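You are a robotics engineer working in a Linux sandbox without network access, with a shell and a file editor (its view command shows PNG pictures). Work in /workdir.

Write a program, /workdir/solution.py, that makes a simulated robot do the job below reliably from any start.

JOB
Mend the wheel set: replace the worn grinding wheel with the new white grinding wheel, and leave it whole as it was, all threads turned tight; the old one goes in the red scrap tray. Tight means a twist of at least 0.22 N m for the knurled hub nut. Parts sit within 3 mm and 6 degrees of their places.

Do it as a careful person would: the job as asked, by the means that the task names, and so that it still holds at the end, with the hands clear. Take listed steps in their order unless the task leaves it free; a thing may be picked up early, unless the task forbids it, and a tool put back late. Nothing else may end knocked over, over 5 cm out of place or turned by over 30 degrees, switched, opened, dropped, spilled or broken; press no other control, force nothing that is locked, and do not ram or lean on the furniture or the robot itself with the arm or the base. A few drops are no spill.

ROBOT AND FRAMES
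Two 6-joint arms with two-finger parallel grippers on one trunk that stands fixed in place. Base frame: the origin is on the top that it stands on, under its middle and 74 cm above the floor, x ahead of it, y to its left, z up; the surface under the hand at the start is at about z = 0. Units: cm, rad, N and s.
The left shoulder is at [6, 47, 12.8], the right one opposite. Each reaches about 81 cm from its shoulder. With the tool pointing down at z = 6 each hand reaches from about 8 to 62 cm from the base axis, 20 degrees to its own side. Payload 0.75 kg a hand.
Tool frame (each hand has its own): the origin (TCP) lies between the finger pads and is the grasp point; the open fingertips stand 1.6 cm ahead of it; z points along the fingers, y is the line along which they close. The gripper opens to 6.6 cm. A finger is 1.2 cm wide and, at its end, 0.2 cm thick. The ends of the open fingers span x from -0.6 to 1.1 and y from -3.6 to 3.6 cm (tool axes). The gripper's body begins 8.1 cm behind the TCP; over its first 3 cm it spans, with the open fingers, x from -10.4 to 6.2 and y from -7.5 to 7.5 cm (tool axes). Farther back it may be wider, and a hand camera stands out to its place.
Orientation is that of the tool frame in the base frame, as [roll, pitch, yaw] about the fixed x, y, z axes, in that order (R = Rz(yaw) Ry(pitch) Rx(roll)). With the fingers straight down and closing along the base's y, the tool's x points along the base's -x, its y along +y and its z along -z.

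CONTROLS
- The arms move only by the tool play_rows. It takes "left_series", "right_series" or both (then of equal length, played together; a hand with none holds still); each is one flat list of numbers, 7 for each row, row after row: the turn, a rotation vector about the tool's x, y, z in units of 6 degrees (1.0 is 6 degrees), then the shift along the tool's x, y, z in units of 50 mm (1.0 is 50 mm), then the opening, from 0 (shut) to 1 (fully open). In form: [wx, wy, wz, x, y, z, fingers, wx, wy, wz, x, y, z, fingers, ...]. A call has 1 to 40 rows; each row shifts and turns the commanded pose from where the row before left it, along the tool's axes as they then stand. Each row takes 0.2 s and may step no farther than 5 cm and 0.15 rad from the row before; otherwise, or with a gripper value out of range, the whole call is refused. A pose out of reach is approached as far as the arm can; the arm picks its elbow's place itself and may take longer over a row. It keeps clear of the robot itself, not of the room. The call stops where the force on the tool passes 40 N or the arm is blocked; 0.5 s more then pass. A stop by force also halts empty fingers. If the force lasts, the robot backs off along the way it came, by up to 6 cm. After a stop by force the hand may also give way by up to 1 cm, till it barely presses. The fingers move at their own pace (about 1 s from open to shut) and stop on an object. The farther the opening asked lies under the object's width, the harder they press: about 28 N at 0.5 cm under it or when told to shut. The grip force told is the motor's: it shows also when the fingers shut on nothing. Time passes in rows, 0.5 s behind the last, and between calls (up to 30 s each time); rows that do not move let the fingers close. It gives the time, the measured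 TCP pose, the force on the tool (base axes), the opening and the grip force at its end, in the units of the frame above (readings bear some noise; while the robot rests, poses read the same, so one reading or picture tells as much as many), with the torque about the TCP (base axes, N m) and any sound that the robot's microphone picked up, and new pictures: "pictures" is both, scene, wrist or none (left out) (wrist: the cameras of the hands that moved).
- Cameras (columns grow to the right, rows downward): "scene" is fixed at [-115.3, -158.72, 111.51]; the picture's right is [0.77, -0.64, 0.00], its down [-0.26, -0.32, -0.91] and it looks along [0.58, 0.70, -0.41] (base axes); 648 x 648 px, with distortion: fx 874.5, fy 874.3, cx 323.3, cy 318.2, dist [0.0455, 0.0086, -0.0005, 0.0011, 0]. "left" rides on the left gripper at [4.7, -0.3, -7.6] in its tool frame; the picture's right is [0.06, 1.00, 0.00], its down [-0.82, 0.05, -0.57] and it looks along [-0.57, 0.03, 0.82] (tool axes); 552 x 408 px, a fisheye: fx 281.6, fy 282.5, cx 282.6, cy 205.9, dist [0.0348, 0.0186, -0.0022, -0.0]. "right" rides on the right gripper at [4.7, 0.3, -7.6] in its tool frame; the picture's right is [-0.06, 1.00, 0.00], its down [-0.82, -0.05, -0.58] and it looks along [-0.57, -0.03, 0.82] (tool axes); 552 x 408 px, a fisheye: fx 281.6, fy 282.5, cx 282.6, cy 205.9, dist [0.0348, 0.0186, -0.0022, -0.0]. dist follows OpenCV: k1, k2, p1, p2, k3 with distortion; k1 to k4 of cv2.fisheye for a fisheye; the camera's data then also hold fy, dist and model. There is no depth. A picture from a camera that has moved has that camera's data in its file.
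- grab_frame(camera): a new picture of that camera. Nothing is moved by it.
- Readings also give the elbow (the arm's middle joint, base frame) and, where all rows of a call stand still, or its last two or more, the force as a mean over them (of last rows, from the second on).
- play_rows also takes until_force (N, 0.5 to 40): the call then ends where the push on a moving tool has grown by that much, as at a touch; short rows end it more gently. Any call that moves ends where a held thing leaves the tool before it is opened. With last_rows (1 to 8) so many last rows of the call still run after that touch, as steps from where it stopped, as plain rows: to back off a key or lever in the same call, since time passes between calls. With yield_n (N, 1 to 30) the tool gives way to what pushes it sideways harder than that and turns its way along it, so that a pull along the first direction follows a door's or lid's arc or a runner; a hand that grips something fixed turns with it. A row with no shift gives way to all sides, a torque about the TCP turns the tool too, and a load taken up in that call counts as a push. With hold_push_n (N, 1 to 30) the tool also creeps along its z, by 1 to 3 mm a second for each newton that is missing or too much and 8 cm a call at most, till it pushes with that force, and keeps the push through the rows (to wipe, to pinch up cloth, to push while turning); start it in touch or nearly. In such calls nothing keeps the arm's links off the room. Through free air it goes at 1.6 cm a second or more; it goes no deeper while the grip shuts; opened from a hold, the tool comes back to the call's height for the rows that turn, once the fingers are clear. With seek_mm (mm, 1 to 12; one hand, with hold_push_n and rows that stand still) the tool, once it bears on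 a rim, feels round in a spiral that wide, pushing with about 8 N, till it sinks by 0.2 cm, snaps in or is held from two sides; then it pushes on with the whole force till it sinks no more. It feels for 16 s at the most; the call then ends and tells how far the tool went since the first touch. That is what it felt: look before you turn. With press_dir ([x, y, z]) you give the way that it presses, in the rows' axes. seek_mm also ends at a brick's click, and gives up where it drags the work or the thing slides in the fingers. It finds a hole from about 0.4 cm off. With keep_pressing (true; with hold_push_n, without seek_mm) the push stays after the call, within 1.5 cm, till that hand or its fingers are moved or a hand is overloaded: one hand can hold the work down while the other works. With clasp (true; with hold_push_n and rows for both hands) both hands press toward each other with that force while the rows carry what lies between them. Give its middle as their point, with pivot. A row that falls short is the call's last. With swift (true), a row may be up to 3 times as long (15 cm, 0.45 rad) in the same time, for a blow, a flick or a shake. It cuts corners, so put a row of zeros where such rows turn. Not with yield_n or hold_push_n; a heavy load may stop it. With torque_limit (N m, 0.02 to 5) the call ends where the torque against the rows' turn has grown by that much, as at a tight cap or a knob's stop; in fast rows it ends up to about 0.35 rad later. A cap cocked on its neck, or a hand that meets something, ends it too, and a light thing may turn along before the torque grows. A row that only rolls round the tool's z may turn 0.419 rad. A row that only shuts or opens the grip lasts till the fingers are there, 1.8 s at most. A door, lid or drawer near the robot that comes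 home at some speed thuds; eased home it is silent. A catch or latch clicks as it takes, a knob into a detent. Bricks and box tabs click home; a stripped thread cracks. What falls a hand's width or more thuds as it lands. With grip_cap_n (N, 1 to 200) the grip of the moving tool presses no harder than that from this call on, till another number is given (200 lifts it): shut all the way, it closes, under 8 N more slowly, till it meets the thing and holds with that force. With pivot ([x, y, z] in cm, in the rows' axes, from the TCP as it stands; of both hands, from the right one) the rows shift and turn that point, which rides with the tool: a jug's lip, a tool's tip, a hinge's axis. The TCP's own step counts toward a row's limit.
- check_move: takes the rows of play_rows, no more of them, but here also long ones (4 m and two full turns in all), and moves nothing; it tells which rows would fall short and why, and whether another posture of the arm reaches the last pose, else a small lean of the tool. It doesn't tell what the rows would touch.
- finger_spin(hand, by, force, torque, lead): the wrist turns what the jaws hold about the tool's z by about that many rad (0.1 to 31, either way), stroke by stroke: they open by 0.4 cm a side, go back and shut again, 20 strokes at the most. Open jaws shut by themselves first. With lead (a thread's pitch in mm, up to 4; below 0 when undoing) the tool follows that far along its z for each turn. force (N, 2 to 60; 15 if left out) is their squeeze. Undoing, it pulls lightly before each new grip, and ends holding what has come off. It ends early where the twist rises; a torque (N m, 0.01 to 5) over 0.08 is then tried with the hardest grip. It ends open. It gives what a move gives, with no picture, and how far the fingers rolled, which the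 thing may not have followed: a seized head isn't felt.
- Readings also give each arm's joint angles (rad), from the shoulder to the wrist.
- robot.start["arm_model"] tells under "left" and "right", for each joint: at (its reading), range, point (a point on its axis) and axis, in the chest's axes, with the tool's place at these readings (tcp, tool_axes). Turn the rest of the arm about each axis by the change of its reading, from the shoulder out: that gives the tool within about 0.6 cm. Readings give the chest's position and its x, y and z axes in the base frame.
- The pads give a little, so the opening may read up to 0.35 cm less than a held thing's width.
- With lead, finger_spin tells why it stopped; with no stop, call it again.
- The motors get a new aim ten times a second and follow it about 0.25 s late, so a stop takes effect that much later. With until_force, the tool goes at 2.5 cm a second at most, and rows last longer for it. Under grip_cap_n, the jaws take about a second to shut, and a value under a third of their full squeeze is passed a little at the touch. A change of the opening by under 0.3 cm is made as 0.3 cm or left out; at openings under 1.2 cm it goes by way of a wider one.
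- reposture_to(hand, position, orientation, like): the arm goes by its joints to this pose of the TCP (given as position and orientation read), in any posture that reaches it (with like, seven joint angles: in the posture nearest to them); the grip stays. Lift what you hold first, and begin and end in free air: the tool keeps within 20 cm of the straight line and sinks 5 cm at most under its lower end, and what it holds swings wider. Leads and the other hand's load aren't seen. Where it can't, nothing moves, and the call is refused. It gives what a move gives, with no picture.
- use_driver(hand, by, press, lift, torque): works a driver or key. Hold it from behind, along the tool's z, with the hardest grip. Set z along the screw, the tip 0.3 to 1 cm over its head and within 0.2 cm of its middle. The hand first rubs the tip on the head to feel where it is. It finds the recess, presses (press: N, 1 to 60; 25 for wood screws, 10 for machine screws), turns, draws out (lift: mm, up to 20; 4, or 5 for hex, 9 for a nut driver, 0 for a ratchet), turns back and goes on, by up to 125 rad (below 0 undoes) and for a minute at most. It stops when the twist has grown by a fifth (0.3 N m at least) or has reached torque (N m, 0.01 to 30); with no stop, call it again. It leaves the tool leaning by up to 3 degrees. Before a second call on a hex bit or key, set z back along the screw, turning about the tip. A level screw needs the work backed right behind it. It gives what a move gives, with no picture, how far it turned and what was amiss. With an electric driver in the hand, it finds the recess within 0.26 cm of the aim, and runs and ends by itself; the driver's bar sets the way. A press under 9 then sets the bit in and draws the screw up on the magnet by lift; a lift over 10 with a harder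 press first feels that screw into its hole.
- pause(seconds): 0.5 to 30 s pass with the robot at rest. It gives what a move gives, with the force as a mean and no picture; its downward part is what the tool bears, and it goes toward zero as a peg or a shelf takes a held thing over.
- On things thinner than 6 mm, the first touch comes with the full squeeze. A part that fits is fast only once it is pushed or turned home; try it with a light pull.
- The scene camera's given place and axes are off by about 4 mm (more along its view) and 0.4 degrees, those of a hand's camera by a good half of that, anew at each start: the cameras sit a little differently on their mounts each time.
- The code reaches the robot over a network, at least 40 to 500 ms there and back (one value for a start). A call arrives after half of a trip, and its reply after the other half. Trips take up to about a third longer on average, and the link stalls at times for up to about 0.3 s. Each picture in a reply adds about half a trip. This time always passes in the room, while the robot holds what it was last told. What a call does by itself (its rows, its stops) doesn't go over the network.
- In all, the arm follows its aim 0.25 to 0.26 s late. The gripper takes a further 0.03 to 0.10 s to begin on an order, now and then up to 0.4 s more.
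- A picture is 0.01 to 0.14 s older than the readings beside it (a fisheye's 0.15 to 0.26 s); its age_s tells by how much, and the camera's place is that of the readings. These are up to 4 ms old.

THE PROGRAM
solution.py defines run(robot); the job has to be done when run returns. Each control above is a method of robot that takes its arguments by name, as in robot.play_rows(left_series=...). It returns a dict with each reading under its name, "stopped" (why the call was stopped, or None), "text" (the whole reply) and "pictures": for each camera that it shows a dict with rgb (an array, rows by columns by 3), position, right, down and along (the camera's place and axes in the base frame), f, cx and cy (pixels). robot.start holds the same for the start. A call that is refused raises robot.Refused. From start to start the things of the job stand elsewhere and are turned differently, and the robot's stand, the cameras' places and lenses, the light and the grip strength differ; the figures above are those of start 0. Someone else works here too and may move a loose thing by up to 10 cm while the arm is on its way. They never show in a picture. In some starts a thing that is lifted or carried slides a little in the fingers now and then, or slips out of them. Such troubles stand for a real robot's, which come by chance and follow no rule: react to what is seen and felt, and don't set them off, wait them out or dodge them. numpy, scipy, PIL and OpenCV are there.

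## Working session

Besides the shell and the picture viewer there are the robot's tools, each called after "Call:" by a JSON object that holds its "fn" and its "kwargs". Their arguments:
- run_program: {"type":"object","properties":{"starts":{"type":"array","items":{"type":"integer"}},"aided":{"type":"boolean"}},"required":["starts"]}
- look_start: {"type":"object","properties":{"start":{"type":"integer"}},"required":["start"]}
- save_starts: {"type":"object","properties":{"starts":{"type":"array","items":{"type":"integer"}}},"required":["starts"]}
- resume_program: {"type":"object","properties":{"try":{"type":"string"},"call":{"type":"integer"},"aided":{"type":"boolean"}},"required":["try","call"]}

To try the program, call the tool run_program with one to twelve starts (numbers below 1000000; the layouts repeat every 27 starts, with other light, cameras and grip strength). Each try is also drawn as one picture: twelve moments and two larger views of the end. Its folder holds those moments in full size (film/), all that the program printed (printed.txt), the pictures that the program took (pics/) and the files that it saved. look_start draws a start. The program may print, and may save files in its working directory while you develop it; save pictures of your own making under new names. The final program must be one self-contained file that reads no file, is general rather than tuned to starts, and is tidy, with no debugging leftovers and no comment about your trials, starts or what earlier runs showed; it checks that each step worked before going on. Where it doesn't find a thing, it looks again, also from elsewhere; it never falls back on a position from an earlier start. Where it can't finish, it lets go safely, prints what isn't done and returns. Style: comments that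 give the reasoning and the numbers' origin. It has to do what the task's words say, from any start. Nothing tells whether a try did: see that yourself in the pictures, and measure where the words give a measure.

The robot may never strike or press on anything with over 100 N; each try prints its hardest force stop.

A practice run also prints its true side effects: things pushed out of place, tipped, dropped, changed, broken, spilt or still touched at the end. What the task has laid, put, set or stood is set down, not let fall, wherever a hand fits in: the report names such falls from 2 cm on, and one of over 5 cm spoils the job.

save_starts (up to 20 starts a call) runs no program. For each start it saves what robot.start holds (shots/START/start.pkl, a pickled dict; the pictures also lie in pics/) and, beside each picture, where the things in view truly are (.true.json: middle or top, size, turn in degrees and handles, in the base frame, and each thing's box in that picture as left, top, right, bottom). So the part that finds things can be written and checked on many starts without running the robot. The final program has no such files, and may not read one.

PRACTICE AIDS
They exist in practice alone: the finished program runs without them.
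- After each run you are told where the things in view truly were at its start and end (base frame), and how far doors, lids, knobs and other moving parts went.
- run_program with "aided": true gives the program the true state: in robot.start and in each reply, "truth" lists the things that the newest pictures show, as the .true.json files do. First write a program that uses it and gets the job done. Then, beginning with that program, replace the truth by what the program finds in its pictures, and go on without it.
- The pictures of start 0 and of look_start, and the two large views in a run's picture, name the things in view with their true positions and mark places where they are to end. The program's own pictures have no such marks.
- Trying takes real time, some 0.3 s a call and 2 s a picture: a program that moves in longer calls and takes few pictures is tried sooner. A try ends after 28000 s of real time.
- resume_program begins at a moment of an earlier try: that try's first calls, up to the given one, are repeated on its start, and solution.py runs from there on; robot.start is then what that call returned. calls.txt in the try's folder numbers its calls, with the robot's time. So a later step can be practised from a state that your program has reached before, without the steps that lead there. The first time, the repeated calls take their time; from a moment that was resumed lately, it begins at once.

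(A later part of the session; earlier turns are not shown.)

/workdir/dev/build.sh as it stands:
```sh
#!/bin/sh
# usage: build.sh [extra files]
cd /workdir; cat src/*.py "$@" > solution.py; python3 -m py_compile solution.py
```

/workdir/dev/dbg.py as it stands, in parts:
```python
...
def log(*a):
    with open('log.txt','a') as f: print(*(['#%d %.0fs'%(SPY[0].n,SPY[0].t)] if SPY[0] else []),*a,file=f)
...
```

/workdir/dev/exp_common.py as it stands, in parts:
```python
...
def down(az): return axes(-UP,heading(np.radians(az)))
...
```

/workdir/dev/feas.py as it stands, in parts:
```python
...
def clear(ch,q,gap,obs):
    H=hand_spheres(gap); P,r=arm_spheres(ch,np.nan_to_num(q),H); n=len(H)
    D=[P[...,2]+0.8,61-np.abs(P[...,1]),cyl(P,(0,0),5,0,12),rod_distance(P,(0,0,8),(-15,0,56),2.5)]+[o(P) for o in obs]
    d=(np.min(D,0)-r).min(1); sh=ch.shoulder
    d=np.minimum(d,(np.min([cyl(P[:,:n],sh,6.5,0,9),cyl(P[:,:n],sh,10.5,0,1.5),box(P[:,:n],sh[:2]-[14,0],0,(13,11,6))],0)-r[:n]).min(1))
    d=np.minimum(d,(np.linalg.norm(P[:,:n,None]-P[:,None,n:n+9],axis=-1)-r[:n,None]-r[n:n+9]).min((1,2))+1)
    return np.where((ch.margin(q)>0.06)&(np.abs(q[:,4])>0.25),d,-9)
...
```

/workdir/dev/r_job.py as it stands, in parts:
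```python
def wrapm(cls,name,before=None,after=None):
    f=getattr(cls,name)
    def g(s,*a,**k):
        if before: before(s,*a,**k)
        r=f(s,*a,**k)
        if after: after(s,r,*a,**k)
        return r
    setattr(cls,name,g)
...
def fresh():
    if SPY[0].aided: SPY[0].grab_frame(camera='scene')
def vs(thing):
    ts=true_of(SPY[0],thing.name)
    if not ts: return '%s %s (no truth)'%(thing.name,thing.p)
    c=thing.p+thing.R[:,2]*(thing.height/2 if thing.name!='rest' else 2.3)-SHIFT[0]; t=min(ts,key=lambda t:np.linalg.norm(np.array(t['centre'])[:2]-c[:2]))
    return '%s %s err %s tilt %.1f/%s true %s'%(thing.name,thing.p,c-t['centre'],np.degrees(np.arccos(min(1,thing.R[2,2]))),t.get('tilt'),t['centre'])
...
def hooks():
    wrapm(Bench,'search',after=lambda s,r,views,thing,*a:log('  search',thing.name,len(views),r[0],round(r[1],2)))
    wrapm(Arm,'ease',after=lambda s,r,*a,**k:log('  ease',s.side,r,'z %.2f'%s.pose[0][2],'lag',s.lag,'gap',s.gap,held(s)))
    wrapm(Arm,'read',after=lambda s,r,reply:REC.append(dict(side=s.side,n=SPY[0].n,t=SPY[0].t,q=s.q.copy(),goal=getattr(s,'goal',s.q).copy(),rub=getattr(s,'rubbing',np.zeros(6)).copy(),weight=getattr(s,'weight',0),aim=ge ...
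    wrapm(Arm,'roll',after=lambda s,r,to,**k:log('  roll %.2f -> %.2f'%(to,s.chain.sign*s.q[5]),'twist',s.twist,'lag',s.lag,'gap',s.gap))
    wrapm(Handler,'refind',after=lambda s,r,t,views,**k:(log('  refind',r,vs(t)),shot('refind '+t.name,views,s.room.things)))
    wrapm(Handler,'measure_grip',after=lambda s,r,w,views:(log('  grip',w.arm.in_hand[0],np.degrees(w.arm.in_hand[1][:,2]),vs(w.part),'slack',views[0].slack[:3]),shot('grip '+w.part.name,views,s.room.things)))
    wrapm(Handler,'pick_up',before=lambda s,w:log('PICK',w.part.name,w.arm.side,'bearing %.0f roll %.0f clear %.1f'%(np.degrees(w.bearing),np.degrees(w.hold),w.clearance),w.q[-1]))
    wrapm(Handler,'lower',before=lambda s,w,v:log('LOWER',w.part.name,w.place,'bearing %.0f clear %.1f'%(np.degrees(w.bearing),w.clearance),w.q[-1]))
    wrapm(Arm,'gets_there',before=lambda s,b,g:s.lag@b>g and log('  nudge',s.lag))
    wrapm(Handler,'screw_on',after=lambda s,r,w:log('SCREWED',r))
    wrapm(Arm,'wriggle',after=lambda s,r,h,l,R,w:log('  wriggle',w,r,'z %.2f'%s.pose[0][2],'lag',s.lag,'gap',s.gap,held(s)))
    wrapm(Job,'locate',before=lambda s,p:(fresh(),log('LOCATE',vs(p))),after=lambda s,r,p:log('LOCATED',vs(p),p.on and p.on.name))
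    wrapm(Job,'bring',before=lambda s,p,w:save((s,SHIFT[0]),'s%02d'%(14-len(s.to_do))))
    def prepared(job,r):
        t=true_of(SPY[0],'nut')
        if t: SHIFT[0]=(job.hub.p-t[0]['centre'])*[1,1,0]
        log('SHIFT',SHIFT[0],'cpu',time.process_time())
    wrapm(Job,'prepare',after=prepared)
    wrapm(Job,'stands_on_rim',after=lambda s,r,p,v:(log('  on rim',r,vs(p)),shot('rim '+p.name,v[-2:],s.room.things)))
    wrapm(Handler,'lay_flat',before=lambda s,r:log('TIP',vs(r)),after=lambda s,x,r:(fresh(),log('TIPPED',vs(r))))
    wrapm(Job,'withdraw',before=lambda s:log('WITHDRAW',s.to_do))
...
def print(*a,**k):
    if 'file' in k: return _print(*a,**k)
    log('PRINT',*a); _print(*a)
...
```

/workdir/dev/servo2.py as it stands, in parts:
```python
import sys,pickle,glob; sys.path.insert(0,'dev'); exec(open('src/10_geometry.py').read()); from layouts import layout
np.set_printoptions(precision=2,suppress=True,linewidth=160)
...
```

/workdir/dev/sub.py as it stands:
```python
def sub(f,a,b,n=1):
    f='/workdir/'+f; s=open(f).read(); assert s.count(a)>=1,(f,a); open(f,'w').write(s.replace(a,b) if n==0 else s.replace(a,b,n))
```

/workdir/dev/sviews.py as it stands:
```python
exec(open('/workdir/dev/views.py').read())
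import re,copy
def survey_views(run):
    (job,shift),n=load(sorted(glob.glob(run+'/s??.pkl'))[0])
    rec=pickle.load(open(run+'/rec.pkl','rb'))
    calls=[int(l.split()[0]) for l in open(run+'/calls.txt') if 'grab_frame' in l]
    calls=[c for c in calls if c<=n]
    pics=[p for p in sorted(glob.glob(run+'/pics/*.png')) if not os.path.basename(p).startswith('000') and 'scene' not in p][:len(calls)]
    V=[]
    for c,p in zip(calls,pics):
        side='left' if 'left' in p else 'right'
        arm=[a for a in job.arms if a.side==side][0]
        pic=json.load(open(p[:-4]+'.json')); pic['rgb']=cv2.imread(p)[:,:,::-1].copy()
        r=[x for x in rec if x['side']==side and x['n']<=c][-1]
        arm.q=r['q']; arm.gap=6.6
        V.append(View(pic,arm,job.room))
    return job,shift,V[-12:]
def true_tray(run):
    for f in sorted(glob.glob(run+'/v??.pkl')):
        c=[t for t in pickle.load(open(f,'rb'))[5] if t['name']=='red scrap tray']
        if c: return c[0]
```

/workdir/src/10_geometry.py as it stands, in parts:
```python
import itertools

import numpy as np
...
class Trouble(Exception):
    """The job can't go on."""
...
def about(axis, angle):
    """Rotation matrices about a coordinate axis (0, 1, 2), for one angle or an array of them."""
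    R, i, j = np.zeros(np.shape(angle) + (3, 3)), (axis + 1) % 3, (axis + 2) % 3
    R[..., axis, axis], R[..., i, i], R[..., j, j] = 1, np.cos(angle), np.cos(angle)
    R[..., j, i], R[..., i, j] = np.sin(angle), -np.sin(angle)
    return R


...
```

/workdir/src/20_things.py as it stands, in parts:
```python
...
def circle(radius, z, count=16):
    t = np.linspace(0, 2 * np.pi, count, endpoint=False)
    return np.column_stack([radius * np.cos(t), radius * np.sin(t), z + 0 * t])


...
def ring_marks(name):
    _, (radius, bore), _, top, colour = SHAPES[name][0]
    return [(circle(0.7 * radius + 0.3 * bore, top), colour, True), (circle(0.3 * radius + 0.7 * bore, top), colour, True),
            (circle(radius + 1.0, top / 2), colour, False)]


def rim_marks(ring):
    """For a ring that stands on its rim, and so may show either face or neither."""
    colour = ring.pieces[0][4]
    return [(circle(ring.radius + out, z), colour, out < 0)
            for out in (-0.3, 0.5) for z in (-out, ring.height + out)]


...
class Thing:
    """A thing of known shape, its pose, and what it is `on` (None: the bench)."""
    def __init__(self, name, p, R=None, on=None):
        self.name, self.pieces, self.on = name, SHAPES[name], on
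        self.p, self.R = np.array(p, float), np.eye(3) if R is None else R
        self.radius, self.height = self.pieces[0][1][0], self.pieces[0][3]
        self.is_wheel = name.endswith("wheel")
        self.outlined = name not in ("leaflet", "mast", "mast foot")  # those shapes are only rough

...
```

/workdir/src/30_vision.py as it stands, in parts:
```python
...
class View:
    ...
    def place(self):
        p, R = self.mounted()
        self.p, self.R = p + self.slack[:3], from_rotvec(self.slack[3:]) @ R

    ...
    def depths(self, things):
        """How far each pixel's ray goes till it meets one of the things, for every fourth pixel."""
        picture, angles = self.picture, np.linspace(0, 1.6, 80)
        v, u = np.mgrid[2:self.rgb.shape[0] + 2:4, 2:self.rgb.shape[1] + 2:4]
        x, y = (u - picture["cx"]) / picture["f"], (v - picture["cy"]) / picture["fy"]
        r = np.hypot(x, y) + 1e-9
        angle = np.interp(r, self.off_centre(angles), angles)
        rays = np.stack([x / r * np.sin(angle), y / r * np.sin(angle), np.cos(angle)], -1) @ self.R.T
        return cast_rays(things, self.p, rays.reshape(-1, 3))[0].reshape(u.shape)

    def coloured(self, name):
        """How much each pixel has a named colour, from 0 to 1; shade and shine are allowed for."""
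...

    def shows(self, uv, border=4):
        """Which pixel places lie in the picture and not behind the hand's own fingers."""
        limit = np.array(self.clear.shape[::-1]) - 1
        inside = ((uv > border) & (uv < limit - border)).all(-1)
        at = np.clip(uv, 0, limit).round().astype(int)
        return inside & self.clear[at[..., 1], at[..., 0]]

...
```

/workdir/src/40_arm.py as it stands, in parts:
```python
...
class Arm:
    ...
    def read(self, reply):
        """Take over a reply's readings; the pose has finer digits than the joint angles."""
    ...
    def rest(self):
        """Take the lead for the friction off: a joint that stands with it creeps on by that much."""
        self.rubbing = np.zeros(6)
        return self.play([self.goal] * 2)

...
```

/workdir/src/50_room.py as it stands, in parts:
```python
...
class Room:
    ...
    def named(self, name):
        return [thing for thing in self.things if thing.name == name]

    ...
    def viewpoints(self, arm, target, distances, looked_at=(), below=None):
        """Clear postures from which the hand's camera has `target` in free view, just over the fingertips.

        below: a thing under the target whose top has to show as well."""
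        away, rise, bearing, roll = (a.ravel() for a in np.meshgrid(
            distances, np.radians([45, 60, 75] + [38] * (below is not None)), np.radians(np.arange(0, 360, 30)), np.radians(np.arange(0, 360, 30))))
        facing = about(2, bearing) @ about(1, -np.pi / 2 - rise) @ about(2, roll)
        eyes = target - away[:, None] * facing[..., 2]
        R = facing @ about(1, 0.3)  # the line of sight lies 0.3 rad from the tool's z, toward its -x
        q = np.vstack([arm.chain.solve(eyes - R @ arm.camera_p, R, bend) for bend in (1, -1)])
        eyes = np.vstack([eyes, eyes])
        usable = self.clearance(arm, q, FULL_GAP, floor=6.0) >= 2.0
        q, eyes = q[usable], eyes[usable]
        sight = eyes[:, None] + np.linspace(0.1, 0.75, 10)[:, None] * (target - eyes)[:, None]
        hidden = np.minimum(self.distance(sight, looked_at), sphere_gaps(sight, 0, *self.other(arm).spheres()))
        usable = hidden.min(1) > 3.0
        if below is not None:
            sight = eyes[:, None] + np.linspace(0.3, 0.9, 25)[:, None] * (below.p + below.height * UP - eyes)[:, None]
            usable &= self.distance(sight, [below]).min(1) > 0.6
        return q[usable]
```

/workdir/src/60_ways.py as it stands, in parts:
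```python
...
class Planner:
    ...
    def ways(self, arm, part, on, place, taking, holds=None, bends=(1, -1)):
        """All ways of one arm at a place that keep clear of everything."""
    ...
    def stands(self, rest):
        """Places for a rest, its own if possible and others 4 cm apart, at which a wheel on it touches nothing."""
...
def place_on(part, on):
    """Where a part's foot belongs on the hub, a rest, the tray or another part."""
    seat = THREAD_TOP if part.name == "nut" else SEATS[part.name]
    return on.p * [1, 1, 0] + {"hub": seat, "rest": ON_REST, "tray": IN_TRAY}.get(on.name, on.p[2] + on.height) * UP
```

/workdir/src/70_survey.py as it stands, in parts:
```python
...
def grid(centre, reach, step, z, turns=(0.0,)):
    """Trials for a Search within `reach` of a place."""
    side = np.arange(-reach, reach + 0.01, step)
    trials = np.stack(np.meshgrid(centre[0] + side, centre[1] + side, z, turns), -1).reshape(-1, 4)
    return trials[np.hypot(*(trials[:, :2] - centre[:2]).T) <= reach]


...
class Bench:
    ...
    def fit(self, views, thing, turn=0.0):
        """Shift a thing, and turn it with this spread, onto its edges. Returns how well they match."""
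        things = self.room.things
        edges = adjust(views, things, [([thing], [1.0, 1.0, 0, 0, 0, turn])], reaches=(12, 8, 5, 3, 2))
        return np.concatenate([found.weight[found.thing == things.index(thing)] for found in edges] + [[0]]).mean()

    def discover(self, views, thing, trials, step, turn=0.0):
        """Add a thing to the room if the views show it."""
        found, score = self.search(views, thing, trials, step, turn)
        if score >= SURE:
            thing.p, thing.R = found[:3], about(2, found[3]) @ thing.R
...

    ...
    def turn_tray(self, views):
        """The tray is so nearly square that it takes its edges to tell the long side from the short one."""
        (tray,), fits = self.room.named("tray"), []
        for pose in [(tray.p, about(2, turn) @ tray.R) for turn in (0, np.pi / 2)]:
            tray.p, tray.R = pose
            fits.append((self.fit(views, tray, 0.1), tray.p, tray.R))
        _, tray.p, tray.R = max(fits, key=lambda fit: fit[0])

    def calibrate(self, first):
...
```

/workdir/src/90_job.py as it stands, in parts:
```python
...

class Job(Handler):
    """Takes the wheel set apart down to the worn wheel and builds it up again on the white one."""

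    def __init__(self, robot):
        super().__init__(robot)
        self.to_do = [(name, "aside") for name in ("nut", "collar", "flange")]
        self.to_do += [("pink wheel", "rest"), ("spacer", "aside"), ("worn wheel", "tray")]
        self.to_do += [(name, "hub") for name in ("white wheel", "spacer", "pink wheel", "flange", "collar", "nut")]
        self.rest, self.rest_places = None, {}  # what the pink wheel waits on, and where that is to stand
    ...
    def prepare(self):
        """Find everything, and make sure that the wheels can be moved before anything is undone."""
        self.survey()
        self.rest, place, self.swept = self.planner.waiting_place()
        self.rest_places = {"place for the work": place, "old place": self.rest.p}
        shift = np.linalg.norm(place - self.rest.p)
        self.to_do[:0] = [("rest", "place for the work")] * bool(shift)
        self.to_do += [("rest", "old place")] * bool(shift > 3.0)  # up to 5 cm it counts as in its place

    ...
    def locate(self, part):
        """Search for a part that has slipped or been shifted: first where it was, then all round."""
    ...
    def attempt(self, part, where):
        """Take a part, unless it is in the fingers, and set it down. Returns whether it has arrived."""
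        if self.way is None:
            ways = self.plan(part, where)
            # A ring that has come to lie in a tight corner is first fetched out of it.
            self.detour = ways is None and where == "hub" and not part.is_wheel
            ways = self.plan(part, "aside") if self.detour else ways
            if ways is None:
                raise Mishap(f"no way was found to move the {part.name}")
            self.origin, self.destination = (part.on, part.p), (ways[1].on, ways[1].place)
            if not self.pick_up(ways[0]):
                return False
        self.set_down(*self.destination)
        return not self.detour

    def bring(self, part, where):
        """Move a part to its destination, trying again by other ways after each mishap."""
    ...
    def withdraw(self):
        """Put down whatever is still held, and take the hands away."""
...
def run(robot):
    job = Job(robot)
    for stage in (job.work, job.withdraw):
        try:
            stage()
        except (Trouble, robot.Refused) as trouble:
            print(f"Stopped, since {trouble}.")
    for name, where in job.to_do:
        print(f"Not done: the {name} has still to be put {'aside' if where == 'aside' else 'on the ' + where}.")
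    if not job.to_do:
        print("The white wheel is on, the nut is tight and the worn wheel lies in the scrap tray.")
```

```bash
cd /workdir && cat > dev/t_tray4.py <<'E'
exec(open('/workdir/dev/sviews.py').read())
def misfit(job,views,tray):
    others=[t for t in job.room.things if t is not tray]
    return sum((np.abs((v.depths([tray])<v.depths(others))-v.coloured('red')[2::4,2::4])*v.clear[2::4,2::4]).sum() for v in views)
for run in sorted(glob.glob('/workdir/runs/03[68]_start*')):
    job,shift,V=survey_views(run); tray=job.room.named('tray')[0]; tr=true_tray(run)
    job.room.things.remove(tray); t=Thing('tray',job.hub.p); job.discover(V,t,grid(job.hub.p, 45, 2.0, 0, np.arange(0, 3.1, 0.2)), 2.0, 0.2); tray=t
    p,R=tray.p,tray.R; out=[]
    for turn in (0,np.pi/2):
            for v in V: v.slack[:]=0; v.place()
            tray.p,tray.R=p,about(2,turn)@R
            s=job.fit(V,tray,0.1)
            out.append((round((np.degrees(np.arctan2(tray.R[1,0],tray.R[0,0]))-tr['yaw']+45)%180-45),round(s,3),round(misfit(job,V,tray))))
    print(run[14:],sorted(out),flush=True)
E
export OMP_NUM_THREADS=1 OPENBLAS_NUM_THREADS=1; python3 dev/t_tray4.py 2>&1 | sed 's/np.float64//g'
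```

```text
036_start24 [(0, (0.345), 3331), (90, (0.369), 3493)]
036_start25 [(1, (0.53), 3250), (91, (0.334), 3557)]
036_start28 [(0, (0.527), 2994), (90, (0.381), 3205)]
036_start30 [(0, (0.536), 3086), (90, (0.339), 3562)]
036_start32 [(1, (0.472), 3178), (91, (0.306), 3440)]
036_start33 [(0, (0.475), 3069), (90, (0.194), 3602)]
036_start36 [(-1, (0.429), 3966), (89, (0.33), 4273)]
036_start37 [(0, (0.514), 3959), (90, (0.336), 4338)]
036_start39 [(0, (0.421), 3881), (90, (0.251), 5107)]
036_start46 [(0, (0.396), 3187), (90, (0.24), 3559)]
036_start48 [(0, (0.489), 3205), (90, (0.437), 3361)]
036_start49 [(0, (0.379), 3465), (90, (0.201), 4133)]
038_start103 [(0, (0.292), 3290), (90, (0.291), 3511)]
038_start105 [(0, (0.475), 3478), (90, (0.372), 3812)]
038_start112 [(0, (0.238), 3453), (90, (0.253), 4282)]
038_start113 [(1, (0.492), 3071), (91, (0.201), 3983)]
038_start114 [(0, (0.446), 3312), (90, (0.285), 4116)]
038_start115 [(0, (0.273), 3407), (90, (0.26), 3580)]
038_start116 [(0, (0.38), 4001), (90, (0.247), 4428)]
038_start117 [(-1, (0.362), 4102), (89, (0.288), 5105)]
038_start118 [(0, (0.494), 3681), (90, (0.314), 3987)]
038_start119 [(0, (0.348), 3802), (90, (0.244), 3951)]
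038_start120 [(0, (0.428), 3693), (90, (0.275), 4571)]
038_start121 [(-1, (0.384), 3377), (89, (0.299), 3567)]
```

```bash
cd /workdir && cat dev/sub.py && python3 - <<'E'
exec(open('dev/sub.py').read())
sub('src/30_vision.py','v, u = np.mgrid[2:self.rgb.shape[0] + 2:4, 2:self.rgb.shape[1] + 2:4]','v, u = np.mgrid[2:self.rgb.shape[0]:4, 2:self.rgb.shape[1]:4]')
sub('src/30_vision.py','''    def shows(self, uv, border=4):''','''    def misfit(self, thing, things):
        """The area in which the picture disagrees with the silhouette of a thing of one colour."""
        covered = self.depths([thing]) < self.depths([t for t in things if t is not thing])
        return (np.abs(covered - self.coloured(thing.colour)[2::4, 2::4]) * self.clear[2::4, 2::4]).sum()

    def shows(self, uv, border=4):''')
sub('src/20_things.py','''        self.radius, self.height = self.pieces[0][1][0], self.pieces[0][3]
''','''        _, (self.radius, _), _, self.height, self.colour = self.pieces[0]
''')
sub('src/20_things.py','''    colour = ring.pieces[0][4]
    return [(circle(ring.radius + out, z), colour, out < 0)''','''    return [(circle(ring.radius + out, z), ring.colour, out < 0)''')
sub('src/70_survey.py','''        """The tray is so nearly square that it takes its edges to tell the long side from the short one."""''','''        """The tray is so nearly square that only its whole silhouette tells the long side from the short one."""''')
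sub('src/70_survey.py','''            fits.append((self.fit(views, tray, 0.1), tray.p, tray.R))
        _, tray.p, tray.R = max(fits, key=lambda fit: fit[0])''','''            self.fit(views, tray, 0.1)
            fits.append((sum(view.misfit(tray, self.room.things) for view in views), tray.p, tray.R))
        _, tray.p, tray.R = min(fits, key=lambda fit: fit[0])''')
E
grep -n "pieces\[0\]" src/*
```

```text
def sub(f,a,b,n=1):
    f='/workdir/'+f; s=open(f).read(); assert s.count(a)>=1,(f,a); open(f,'w').write(s.replace(a,b) if n==0 else s.replace(a,b,n))
src/20_things.py:103:        _, (self.radius, _), _, self.height, self.colour = self.pieces[0]
```

```bash
cd /workdir && python3 - <<'E'
exec(open('dev/sub.py').read())
sub('src/10_geometry.py','import itertools\n','''"""Replaces the worn grinding wheel of the wheel set with the white one.

From the hub up, the set is: worn wheel, spacer, pink wheel, flange, collar and hub nut. The program
 1. finds all things with the hand cameras and calibrates both arms on the set, since the readings
    are some degrees off while a bore has less than a millimetre of play;
 2. plans all moves of the wheels before it undoes anything;
 3. unscrews the nut, lays the rings (nut, collar, flange, spacer) on the bench and the pink wheel
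    on a free rest, and puts the worn wheel in the scrap tray;
 4. stacks the parts again on the white wheel, runs the nut down and tightens it.
Each part is checked as it is gripped, in the fingers and after it is set down. One that has slipped
or been shifted is searched for and fetched again.

Units are cm, rad, N and N m; places are in the base frame unless another one is named.
"""
import itertools
''')
sub('src/20_things.py','''    return [(circle(0.7 * radius + 0.3 * bore, top), colour, True), (circle(0.3 * radius + 0.7 * bore, top), colour, True),
            (circle(radius + 1.0, top / 2), colour, False)]''','''    face = [(circle(bore + share * (radius - bore), top), colour, True) for share in (0.7, 0.3)]
    return face + [(circle(radius + 1.0, top / 2), colour, False)]''')
sub('src/50_room.py','''        away, rise, bearing, roll = (a.ravel() for a in np.meshgrid(
            distances, np.radians([45, 60, 75] + [38] * (below is not None)), np.radians(np.arange(0, 360, 30)), np.radians(np.arange(0, 360, 30))))
''','''        rises, all_round = np.radians([45, 60, 75] + [38] * (below is not None)), np.radians(np.arange(0, 360, 30))
        away, rise, bearing, roll = (a.ravel() for a in np.meshgrid(distances, rises, all_round, all_round))
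''')
sub('src/90_job.py','''class Job(Handler):''','''# Where a step brings its part, and that in words. The last two are only for a rest.
STEPS = {"aside": "taken off and laid aside", "rest": "laid on a free rest", "tray": "put in the scrap tray",
         "hub": "fitted on the hub", "away": "moved to where a hand has room", "back": "moved back to its place"}


class Job(Handler):''')
sub('src/90_job.py','{"place for the work": place, "old place": self.rest.p}','{"away": place, "back": self.rest.p}')
sub('src/90_job.py','("rest", "place for the work")','("rest", "away")')
sub('src/90_job.py','("rest", "old place")','("rest", "back")')
sub('src/90_job.py','''        except (Trouble, robot.Refused) as trouble:
            print(f"Stopped, since {trouble}.")
    for name, where in job.to_do:
        print(f"Not done: the {name} has still to be put {'aside' if where == 'aside' else 'on the ' + where}.")
    if not job.to_do:''','''        except Exception as trouble:  # whatever it is, the hands still have to let go safely
            print(f"Stopped: {trouble}.")
    for name, where in job.to_do:
        print(f"Not done: the {name} has still to be {STEPS[where]}.")
    if ("nut", "hub") in job.to_do and ("nut", "aside") not in job.to_do:
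        print("Not done: the nut is not tight.")
    if not job.to_do:''')
E
awk 'length>120 {print FILENAME":"FNR": "length}' src/*; python3 -m pyflakes --version; python3 -m flake8 --version; python3 -m pycodestyle --version
```

```text
python3.13: No module named pyflakes
python3.13: No module named flake8
python3.13: No module named pycodestyle
```

```bash
cd /workdir && python3 - <<'E'
exec(open('dev/sub.py').read())
sub('src/90_job.py','''        print(f"Not done: the {name} has still to be {STEPS[where]}.")
    if ("nut", "hub") in job.to_do and ("nut", "aside") not in job.to_do:
        print("Not done: the nut is not tight.")
''','''        more = " and tightened" if (name, where) == ("nut", "hub") else ""
        print(f"Not done: the {name} has still to be {STEPS[where]}{more}.")
''')
E
cat > dev/r_shift.py <<'E'

def EXTRA(job,spy):
    pl=job.planner; stands=pl.stands
    pl.stands=lambda rest:[p for p in stands(rest) if np.linalg.norm(p-rest.p)>3.5]
    prep=job.prepare
    def prepare():
        prep(); log('TODO',job.to_do,job.rest_places)
        job.to_do=[s for s in job.to_do if s[0]=='rest']
    job.prepare=prepare
    wrapm(Job,'bring',after=lambda s,r,p,w:(fresh(),log('BROUGHT',vs(p))))
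E
sed -i "s/before=lambda s,p,w:save((s,SHIFT\[0\]),'s%02d'%(14-len(s.to_do))))/before=lambda s,p,w:EXTRA or save((s,SHIFT[0]),'s%02d'%(14-len(s.to_do))))/" dev/r_job.py
sh dev/build.sh dev/dbg.py dev/r_job.py dev/r_shift.py
```

```text
(no output)
```

Call:
{"fn": "run_program", "kwargs": {"starts": [122,123,124,125], "aided": true}}

```text
start 122: the program ran to its end; ended at 218 s after 111 calls; force stops 0; side effects: none; picture: runs/039_start122/film.png
truly, at the start (base frame, cm): white grinding wheel middle [1.9, 27.2, 4.1], turned -56.0 degrees; green wheel spacer middle [18.0, 7.5, 9.5], turned -90.0 degrees; pink grinding wheel middle [18.0, 7.5, 11.4], turned -90.0 degrees; steel flange middle [18.0, 7.5, 12.8], turned -90.0 degrees; brass thrust collar middle [18.0, 7.5, 14.4], turned -90.0 degrees; knurled hub nut middle [18.0, 7.5, 16.2], turned -90.0 degrees; worn grinding wheel middle [18.0, 7.5, 7.6], turned -90.0 degrees; scrap top [20.8, -27.3, 0.4], turned -106.0 degrees; wheel rest middle [33.0, 23.5, 2.3], turned -90.0 degrees; wheel rest middle [19.0, 38.5, 2.3], turned -90.0 degrees; leaflet middle [50.5, 8.5, 13.3], turned -87.0 degrees; red scrap tray middle [20.8, -27.3, 1.5], turned -106.0 degrees; safety goggles middle [58.0, -36.5, 3.7], turned -110.0 degrees; wheel rest middle [1.9, 27.2, 2.3], turned -81.0 degrees
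truly, at the end (base frame, cm): white grinding wheel middle [1.9, 27.2, 4.1], turned -56.0 degrees; green wheel spacer middle [18.0, 7.5, 9.5], turned -90.0 degrees; pink grinding wheel middle [18.0, 7.5, 11.4], turned -90.0 degrees; steel flange middle [18.0, 7.5, 12.8], turned -90.0 degrees; brass thrust collar middle [18.0, 7.5, 14.4], turned -90.0 degrees; knurled hub nut middle [18.0, 7.5, 16.2], turned -90.0 degrees; worn grinding wheel middle [18.0, 7.5, 7.6], turned -90.0 degrees; scrap top [20.8, -27.3, 0.4], turned -106.0 degrees; wheel rest middle [19.0, 38.5, 2.3], turned -90.0 degrees; red scrap tray middle [20.8, -27.3, 1.5], turned -106.0 degrees; wheel rest middle [33.1, 23.5, 2.3], turned -90.0 degrees; safety goggles middle [58.0, -36.5, 3.7], turned -110.0 degrees; work gloves middle [58.3, 50.3, 1.3], turned -78.0 degrees; wheel rest middle [1.9, 27.2, 2.3], turned -81.0 degrees

start 123: the program ran to its end; ended at 193 s after 108 calls; force stops 0; side effects: none; picture: runs/039_start123/film.png
truly, at the start (base frame, cm): white grinding wheel middle [0.6, 17.6, 4.1], turned -98.0 degrees; pink grinding wheel middle [13.0, 2.5, 11.4], turned -90.0 degrees; steel flange middle [13.0, 2.5, 12.8], turned -90.0 degrees; brass thrust collar middle [13.0, 2.5, 14.4], turned -90.0 degrees; knurled hub nut middle [13.0, 2.5, 16.2], turned -90.0 degrees; worn grinding wheel middle [13.0, 2.5, 7.6], turned -90.0 degrees; scrap top [4.9, -22.1, 0.4], turned -53.0 degrees; wheel rest middle [28.0, 18.5, 2.3], turned -90.0 degrees; leaflet middle [48.7, 0.6, 13.3], turned -101.0 degrees; safety goggles middle [53.0, -41.5, 3.7], turned -110.0 degrees; wheel rest middle [14.0, 33.5, 2.3], turned -90.0 degrees; wheel rest middle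 [0.6, 17.6, 2.3], turned -123.0 degrees
truly, at the end (base frame, cm): white grinding wheel middle [0.6, 17.6, 4.1], turned -98.0 degrees; green wheel spacer middle [13.0, 2.5, 9.5], turned -90.0 degrees; pink grinding wheel middle [13.0, 2.5, 11.4], turned -90.0 degrees; steel flange middle [13.0, 2.5, 12.8], turned -90.0 degrees; brass thrust collar middle [13.0, 2.5, 14.4], turned -90.0 degrees; knurled hub nut middle [13.0, 2.5, 16.2], turned -90.0 degrees; worn grinding wheel middle [13.0, 2.5, 7.6], turned -90.0 degrees; scrap top [4.9, -22.1, 0.4], turned -53.0 degrees; wheel rest middle [14.0, 33.5, 2.3], turned -90.0 degrees; safety goggles middle [53.0, -41.5, 3.7], turned -110.0 degrees; work gloves middle [53.3, 45.3, 1.3], turned -78.0 degrees; wheel rest middle [28.1, 18.6, 2.3], turned -90.0 degrees

start 124: the program ran to its end; ended at 162 s after 109 calls; force stops 0; side effects: none; picture: runs/039_start124/film.png
truly, at the start (base frame, cm): white grinding wheel middle [15.1, 23.3, 4.1], turned -70.0 degrees; pink grinding wheel middle [18.0, 7.5, 11.4], turned -90.0 degrees; steel flange middle [18.0, 7.5, 12.8], turned -90.0 degrees; brass thrust collar middle [18.0, 7.5, 14.4], turned -90.0 degrees; knurled hub nut middle [18.0, 7.5, 16.2], turned -90.0 degrees; worn grinding wheel middle [18.0, 7.5, 7.6], turned -90.0 degrees; scrap top [22.9, -28.3, 0.4], turned -92.0 degrees; wheel rest middle [33.0, 23.5, 2.3], turned -90.0 degrees; wheel rest middle [15.1, 23.3, 2.3], turned -95.0 degrees; leaflet middle [52.8, 3.1, 13.3], turned -94.0 degrees; red scrap tray middle [22.9, -28.3, 1.5], turned -92.0 degrees; safety goggles middle [58.0, -36.5, 3.7], turned -110.0 degrees; wheel rest middle [19.0, 38.5, 2.3],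 turned -90.0 degrees
truly, at the end (base frame, cm): white grinding wheel middle [15.1, 23.3, 4.1], turned -70.0 degrees; green wheel spacer middle [18.0, 7.5, 9.5], turned -90.0 degrees; pink grinding wheel middle [18.0, 7.5, 11.4], turned -90.0 degrees; steel flange middle [18.0, 7.5, 12.8], turned -90.0 degrees; brass thrust collar middle [18.0, 7.5, 14.4], turned -90.0 degrees; knurled hub nut middle [18.0, 7.5, 16.2], turned -90.0 degrees; worn grinding wheel middle [18.0, 7.5, 7.6], turned -90.0 degrees; scrap top [22.9, -28.3, 0.4], turned -92.0 degrees; wheel rest middle [19.0, 38.5, 2.3], turned -90.0 degrees; red scrap tray middle [22.9, -28.3, 1.5], turned -92.0 degrees; wheel rest middle [33.0, 23.6, 2.3], turned -89.0 degrees; wheel rest middle [15.1, 23.3, 2.3], turned -95.0 degrees; safety goggles middle [58.0, -36.5, 3.7], turned -110.0 degrees; work gloves middle [58.3, 50.3, 1.3], turned -78.0 degrees

start 125: the program ran to its end; ended at 187 s after 106 calls; force stops 0; side effects: none; picture: runs/039_start125/film.png
truly, at the start (base frame, cm): white grinding wheel middle [27.4, -10.2, 4.1], turned 138.0 degrees; green wheel spacer middle [12.0, 2.5, 9.5], turned 90.0 degrees; pink grinding wheel middle [12.0, 2.5, 11.4], turned 90.0 degrees; steel flange middle [12.0, 2.5, 12.8], turned 90.0 degrees; brass thrust collar middle [12.0, 2.5, 14.4], turned 90.0 degrees; knurled hub nut middle [12.0, 2.5, 16.2], turned 90.0 degrees; worn grinding wheel middle [12.0, 2.5, 7.6], turned 90.0 degrees; scrap top [22.4, 22.4, 0.4], turned 99.0 degrees; red scrap tray middle [22.4, 22.4, 1.5], turned 99.0 degrees; wheel rest middle [11.0, -28.5, 2.3], turned 90.0 degrees; wheel rest middle [27.4, -10.2, 2.3], turned 113.0 degrees
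truly, at the end (base frame, cm): white grinding wheel middle [27.4, -10.2, 4.1], turned 138.0 degrees; green wheel spacer middle [12.0, 2.5, 9.5], turned 90.0 degrees; pink grinding wheel middle [12.0, 2.5, 11.4], turned 90.0 degrees; steel flange middle [12.0, 2.5, 12.8], turned 90.0 degrees; brass thrust collar middle [12.0, 2.5, 14.4], turned 90.0 degrees; knurled hub nut middle [12.0, 2.5, 16.2], turned 90.0 degrees; worn grinding wheel middle [12.0, 2.5, 7.6], turned 90.0 degrees; scrap top [22.4, 22.4, 0.4], turned 99.0 degrees; wheel rest middle [11.0, -28.5, 2.3], turned 90.0 degrees; red scrap tray middle [22.4, 22.4, 1.5], turned 99.0 degrees
```

```bash
cd /workdir && for d in runs/039_start*; do echo == $d; grep "TODO\|BROUGHT\|PRINT\|STOPPED\|CRASH\|END\|refind\|grip " $d/log.txt | cut -c1-250; done
```

```text
== runs/039_start122
#57 118s TODO [('rest', 'away'), ('nut', 'aside'), ('collar', 'aside'), ('flange', 'aside'), ('pink wheel', 'rest'), ('spacer', 'aside'), ('worn wheel', 'tray'), ('white wheel', 'hub'), ('spacer', 'hub'), ('pink wheel', 'hub'), ('flange', 'hub'), ('c
#61 144s   refind True rest [32.83 23.71  0.  ] err [-0.14  0.15  0.  ] tilt 0.0/0 true [33.0, 23.5, 2.3]
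#73 164s   grip [-0.01  0.03  2.93] [  0.   -0.  -57.3] rest [32.79 19.7   6.26] err [-0.06  0.11  0.16] tilt 0.8/1 true [32.9, 19.5, 8.4] slack [0.03 0.   0.  ]
#81 176s   refind True rest [32.96 19.59  0.  ] err [-0.1   0.13  0.  ] tilt 0.0/0 true [33.1, 19.4, 2.3]
#82 176s BROUGHT rest [32.96 19.59  0.  ] err [-0.1   0.13  0.  ] tilt 0.0/0 true [33.1, 19.4, 2.3]
#86 182s   refind True rest [32.97 19.6   0.  ] err [-0.1   0.13  0.  ] tilt 0.0/0 true [33.1, 19.4, 2.3]
#98 201s   grip [0.02 0.04 3.08] [  0.   -0.  -57.3] rest [32.87 23.93  5.93] err [-0.16  0.24 -0.07] tilt 1.1/1 true [33.1, 23.6, 8.3] slack [ 0.    0.04 -0.03]
#106 214s   refind True rest [32.9  23.78 -0.  ] err [-0.16  0.22 -0.  ] tilt 0.0/0 true [33.1, 23.5, 2.3]
#107 214s BROUGHT rest [32.9  23.78 -0.  ] err [-0.16  0.22 -0.  ] tilt 0.0/0 true [33.1, 23.5, 2.3]
#108 218s END [] cpu 30.232690068 wall 403.2320840358734
== runs/039_start123
#55 102s TODO [('rest', 'away'), ('nut', 'aside'), ('collar', 'aside'), ('flange', 'aside'), ('pink wheel', 'rest'), ('spacer', 'aside'), ('worn wheel', 'tray'), ('white wheel', 'hub'), ('spacer', 'hub'), ('pink wheel', 'hub'), ('flange', 'hub'), ('c
#59 128s   refind True rest [28.37 18.53 -0.  ] err [-0.05  0.03 -0.  ] tilt 0.0/0 true [28.0, 18.5, 2.3]
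#71 145s   grip [0.   0.02 3.04] [  0.   -0.  -57.3] rest [28.31 14.6   6.03] err [-0.11  0.07  0.03] tilt 0.6/1 true [28.0, 14.5, 8.3] slack [-0.  0.  0.]
#80 157s   refind True rest [28.45 14.49  0.  ] err [-0.07 -0.02  0.  ] tilt 0.0/0 true [28.1, 14.5, 2.3]
#81 157s BROUGHT rest [28.45 14.49  0.  ] err [-0.07 -0.02  0.  ] tilt 0.0/0 true [28.1, 14.5, 2.3]
#85 161s   refind True rest [28.43 14.48  0.  ] err [-0.09 -0.02  0.  ] tilt 0.0/0 true [28.1, 14.5, 2.3]
#97 178s   grip [-0.02  0.04  3.02] [  0.    0.  -57.3] rest [28.39 18.72  5.89] err [-0.02  0.09 -0.01] tilt 0.8/1 true [28.0, 18.6, 8.2] slack [ 0.01 -0.   -0.01]
#106 190s   refind True rest [28.49 18.58 -0.  ] err [-0.03 -0.02 -0.  ] tilt 0.0/0 true [28.1, 18.6, 2.3]
#107 190s BROUGHT rest [28.49 18.58 -0.  ] err [-0.03 -0.02 -0.  ] tilt 0.0/0 true [28.1, 18.6, 2.3]
#108 193s END [] cpu 36.347539408 wall 384.0287833213806
== runs/039_start124
#54 84s TODO [('rest', 'away'), ('nut', 'aside'), ('collar', 'aside'), ('flange', 'aside'), ('pink wheel', 'rest'), ('spacer', 'aside'), ('worn wheel', 'tray'), ('white wheel', 'hub'), ('spacer', 'hub'), ('pink wheel', 'hub'), ('flange', 'hub'), ('co
#58 109s   refind True rest [32.76 23.48  0.  ] err [-0.11  0.09  0.  ] tilt 0.0/0 true [33.0, 23.5, 2.3]
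#75 128s   grip [-0.07  0.01  2.9 ] [  0.    0.  -57.3] rest [32.91 19.32  6.29] err [-0.05  0.11  0.09] tilt 0.5/0 true [33.1, 19.3, 8.5] slack [ 0.01 -0.01  0.02]
#84 137s   refind True rest [32.75 19.53  0.  ] err [-0.02  0.14  0.  ] tilt 0.0/0 true [32.9, 19.5, 2.3]
#85 137s BROUGHT rest [32.75 19.53  0.  ] err [-0.02  0.14  0.  ] tilt 0.0/0 true [32.9, 19.5, 2.3]
#89 140s   refind True rest [32.7  19.52  0.  ] err [-0.06  0.13  0.  ] tilt 0.0/0 true [32.9, 19.5, 2.3]
#101 153s   grip [-0.07  0.01  2.88] [  0.   -0.  -57.3] rest [32.82 23.44  5.98] err [-0.12  0.13 -0.02] tilt 0.9/1 true [33.1, 23.4, 8.3] slack [ 0.02 -0.02  0.  ]
#107 160s   refind True rest [32.74 23.57  0.  ] err [-0.12  0.08  0.  ] tilt 0.0/0 true [33.0, 23.6, 2.3]
#108 160s BROUGHT rest [32.74 23.57  0.  ] err [-0.12  0.08  0.  ] tilt 0.0/0 true [33.0, 23.6, 2.3]
#109 162s END [] cpu 29.638719655 wall 330.00542426109314
== runs/039_start125
#53 92s TODO [('rest', 'away'), ('nut', 'aside'), ('collar', 'aside'), ('flange', 'aside'), ('pink wheel', 'rest'), ('spacer', 'aside'), ('worn wheel', 'tray'), ('white wheel', 'hub'), ('spacer', 'hub'), ('pink wheel', 'hub'), ('flange', 'hub'), ('co
#58 122s   refind True rest [ -3.02 -13.56  -0.  ] err [ 0.14 -0.03 -0.  ] tilt 0.0/0 true [-3.0, -13.5, 2.3]
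#70 139s   grip [-0.    0.02  2.79] [  0.    0.  -57.3] rest [  1.03 -13.86   6.36] err [ 0.08 -0.01  0.16] tilt 0.8/1 true [1.1, -13.8, 8.5] slack [-0. -0.  0.]
#78 150s   refind True rest [  0.85 -13.69   0.  ] err [0.1  0.03 0.  ] tilt 0.0/0 true [0.9, -13.7, 2.3]
#79 150s BROUGHT rest [  0.85 -13.69   0.  ] err [0.1  0.03 0.  ] tilt 0.0/0 true [0.9, -13.7, 2.3]
#83 154s   refind True rest [  0.85 -13.67   0.  ] err [0.1  0.06 0.  ] tilt 0.0/0 true [0.9, -13.7, 2.3]
#95 171s   grip [-0.14  0.02  2.93] [  0.   -0.  -57.3] rest [ -3.22 -13.98   6.04] err [ 0.13 -0.03  0.04] tilt 0.6/1 true [-3.2, -13.9, 8.3] slack [-0.01 -0.02  0.01]
#103 182s   refind True rest [ -2.97 -13.62  -0.  ] err [ 0.18 -0.1  -0.  ] tilt 0.0/0 true [-3.0, -13.5, 2.3]
#104 182s BROUGHT rest [ -2.97 -13.62  -0.  ] err [ 0.18 -0.1  -0.  ] tilt 0.0/0 true [-3.0, -13.5, 2.3]
#106 187s END [] cpu 30.759843935 wall 359.97526144981384
```

```bash
cd /workdir && python3 - <<'E'
exec(open('dev/sub.py').read())
sub('src/90_job.py','''            self.origin, self.destination = (part.on, part.p), (ways[1].on, ways[1].place)
''','''            self.origin = part.on, place_on(part, part.on) if part.on is self.hub else part.p
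            self.destination = ways[1].on, ways[1].place
''')
E
cat > dev/r_wd.py <<'E'

def EXTRA(job,spy):
    low=job.lower; FAIL={}
    def lower(way,views):
        if FAIL.get(way.part.name,0)>0:
            FAIL[way.part.name]-=1; raise Trouble('forced')
        return low(way,views)
    job.lower=lower
    def stage(name,n):
        FAIL[name]=n
        try:
            while job.to_do:
                nm,where=job.to_do[0]; job.bring(job.room.named(nm)[0],where); job.to_do.pop(0)
        except Trouble as t: log('FORCED',name,n,t)
        job.withdraw(); fresh(); log('WITHDRAWN',vs(job.room.named(name)[0]))
    def work():
        job.prepare()
        stage('nut',1)
        stage('collar',2)
        job.locate(job.room.named('collar')[0]); job.to_do.pop(0)
        stage('pink wheel',1)
        stage('pink wheel',2)
    job.work=work
E
sh dev/build.sh dev/dbg.py dev/r_job.py dev/r_wd.py
```

```text
(no output)
```

Call:
{"fn": "run_program", "kwargs": {"starts": [126,127], "aided": true}}

```text
start 126: the program ran to its end; ended at 901 s after 623 calls; force stops 0; side effects: none; picture: runs/040_start126/film.png
truly, at the start (base frame, cm): white grinding wheel middle [6.7, 17.1, 4.1], turned -63.0 degrees; pink grinding wheel middle [13.0, 2.5, 11.4], turned -90.0 degrees; steel flange middle [13.0, 2.5, 12.8], turned -90.0 degrees; brass thrust collar middle [13.0, 2.5, 14.4], turned -90.0 degrees; knurled hub nut middle [13.0, 2.5, 16.2], turned -90.0 degrees; worn grinding wheel middle [13.0, 2.5, 7.6], turned -90.0 degrees; scrap top [22.0, -23.9, 0.4], turned -96.0 degrees; wheel rest middle [28.0, 18.5, 2.3], turned -90.0 degrees; leaflet middle [50.3, -4.4, 13.3], turned -98.0 degrees; red scrap tray middle [22.0, -23.9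, 1.5], turned -96.0 degrees; wheel rest middle [6.7, 17.1, 2.3], turned -88.0 degrees; wheel rest middle [14.0, 33.5, 2.3], turned -90.0 degrees
truly, at the end (base frame, cm): white grinding wheel middle [6.7, 17.1, 4.1], turned -63.0 degrees; pink grinding wheel middle [13.0, 2.5, 11.4], turned -90.0 degrees; steel flange middle [29.0, 4.5, 0.8], turned 30.0 degrees; brass thrust collar middle [29.0, 4.6, 2.4], turned -15.0 degrees; knurled hub nut middle [26.8, -3.4, 1.0], turned -119.0 degrees; worn grinding wheel middle [13.0, 2.5, 7.6], turned -90.0 degrees; scrap top [22.0, -23.9, 0.4], turned -96.0 degrees; wheel rest middle [14.0, 33.5, 2.3], turned -90.0 degrees; safety goggles middle [53.0, -41.5, 3.7], turned -110.0 degrees; red scrap tray middle [22.0, -23.9, 1.5], turned -96.0 degrees; work gloves middle [53.2, 45.3, 1.3], turned -78.0 degrees; wheel rest middle [29.7, 17.2, 2.3], turned -88.0 degrees
Trying again, since the flange is not in the fingers.
Trying again, since the flange did not come up.
Trying again, since the flange did not come up.
Trying again, since the flange did not come up.
Trying again, since the flange did not come up.
Trying again, since the flange does not show at its place.
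Trying again, since the flange is not where it was.
Trying again, since the flange is not where it was.
Trying again, since the flange did not come up.
Trying again, since the flange did not come up.
Trying again, since the flange did not come up.
Trying again, since the flange did not come up.
Trying again, since the flange did not come up.
Trying again, since the flange did not come up.
Trying again, since the flange did not come up.
Trying again, since the flange did not come up.

start 127: the program ran to its end; ended at 855 s after 521 calls; force stops 0; side effects: none; picture: runs/040_start127/film.png
truly, at the start (base frame, cm): white grinding wheel middle [15.7, -15.6, 4.1], turned 99.0 degrees; pink grinding wheel middle [12.0, 2.5, 11.4], turned 90.0 degrees; steel flange middle [12.0, 2.5, 12.8], turned 90.0 degrees; brass thrust collar middle [12.0, 2.5, 14.4], turned 90.0 degrees; knurled hub nut middle [12.0, 2.5, 16.2], turned 90.0 degrees; worn grinding wheel middle [12.0, 2.5, 7.6], turned 90.0 degrees; scrap top [8.4, 23.1, 0.4], turned 103.0 degrees; red scrap tray middle [8.4, 23.1, 1.5], turned 103.0 degrees; wheel rest middle [11.0, -28.5, 2.3], turned 90.0 degrees
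truly, at the end (base frame, cm): white grinding wheel middle [15.7, -15.6, 4.1], turned 99.0 degrees; pink grinding wheel middle [12.0, 2.5, 11.4], turned 90.0 degrees; steel flange middle [-9.8, 30.4, 0.8], turned 105.0 degrees; brass thrust collar middle [-9.8, 30.4, 2.4], turned 15.0 degrees; knurled hub nut middle [-7.9, 10.4, 1.0], turned -83.0 degrees; worn grinding wheel middle [12.0, 2.5, 7.6], turned 90.0 degrees; scrap top [8.4, 23.1, 0.4], turned 103.0 degrees; wheel rest middle [11.0, -28.5, 2.3], turned 90.0 degrees; red scrap tray middle [8.4, 23.1, 1.5], turned 103.0 degrees
Trying again, since the flange does not show at its place.
Trying again, since no way was found to move the flange.
Trying again, since no way was found to move the flange.
Trying again, since no way was found to move the flange.
Trying again, since no way was found to move the flange.
Trying again, since no way was found to move the flange.
Trying again, since no way was found to move the flange.
Trying again, since no way was found to move the flange.
Trying again, since no way was found to move the flange.
Trying again, since the flange is not where it was.
Trying again, since no way was found to move the flange.
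Trying again, since no way was found to move the flange.
Trying again, since no way was found to move the flange.
Trying again, since no way was found to move the flange.
Trying again, since no way was found to move the flange.
Trying again, since no way was found to move the flange.
Trying again, since no way was found to move the flange.
```

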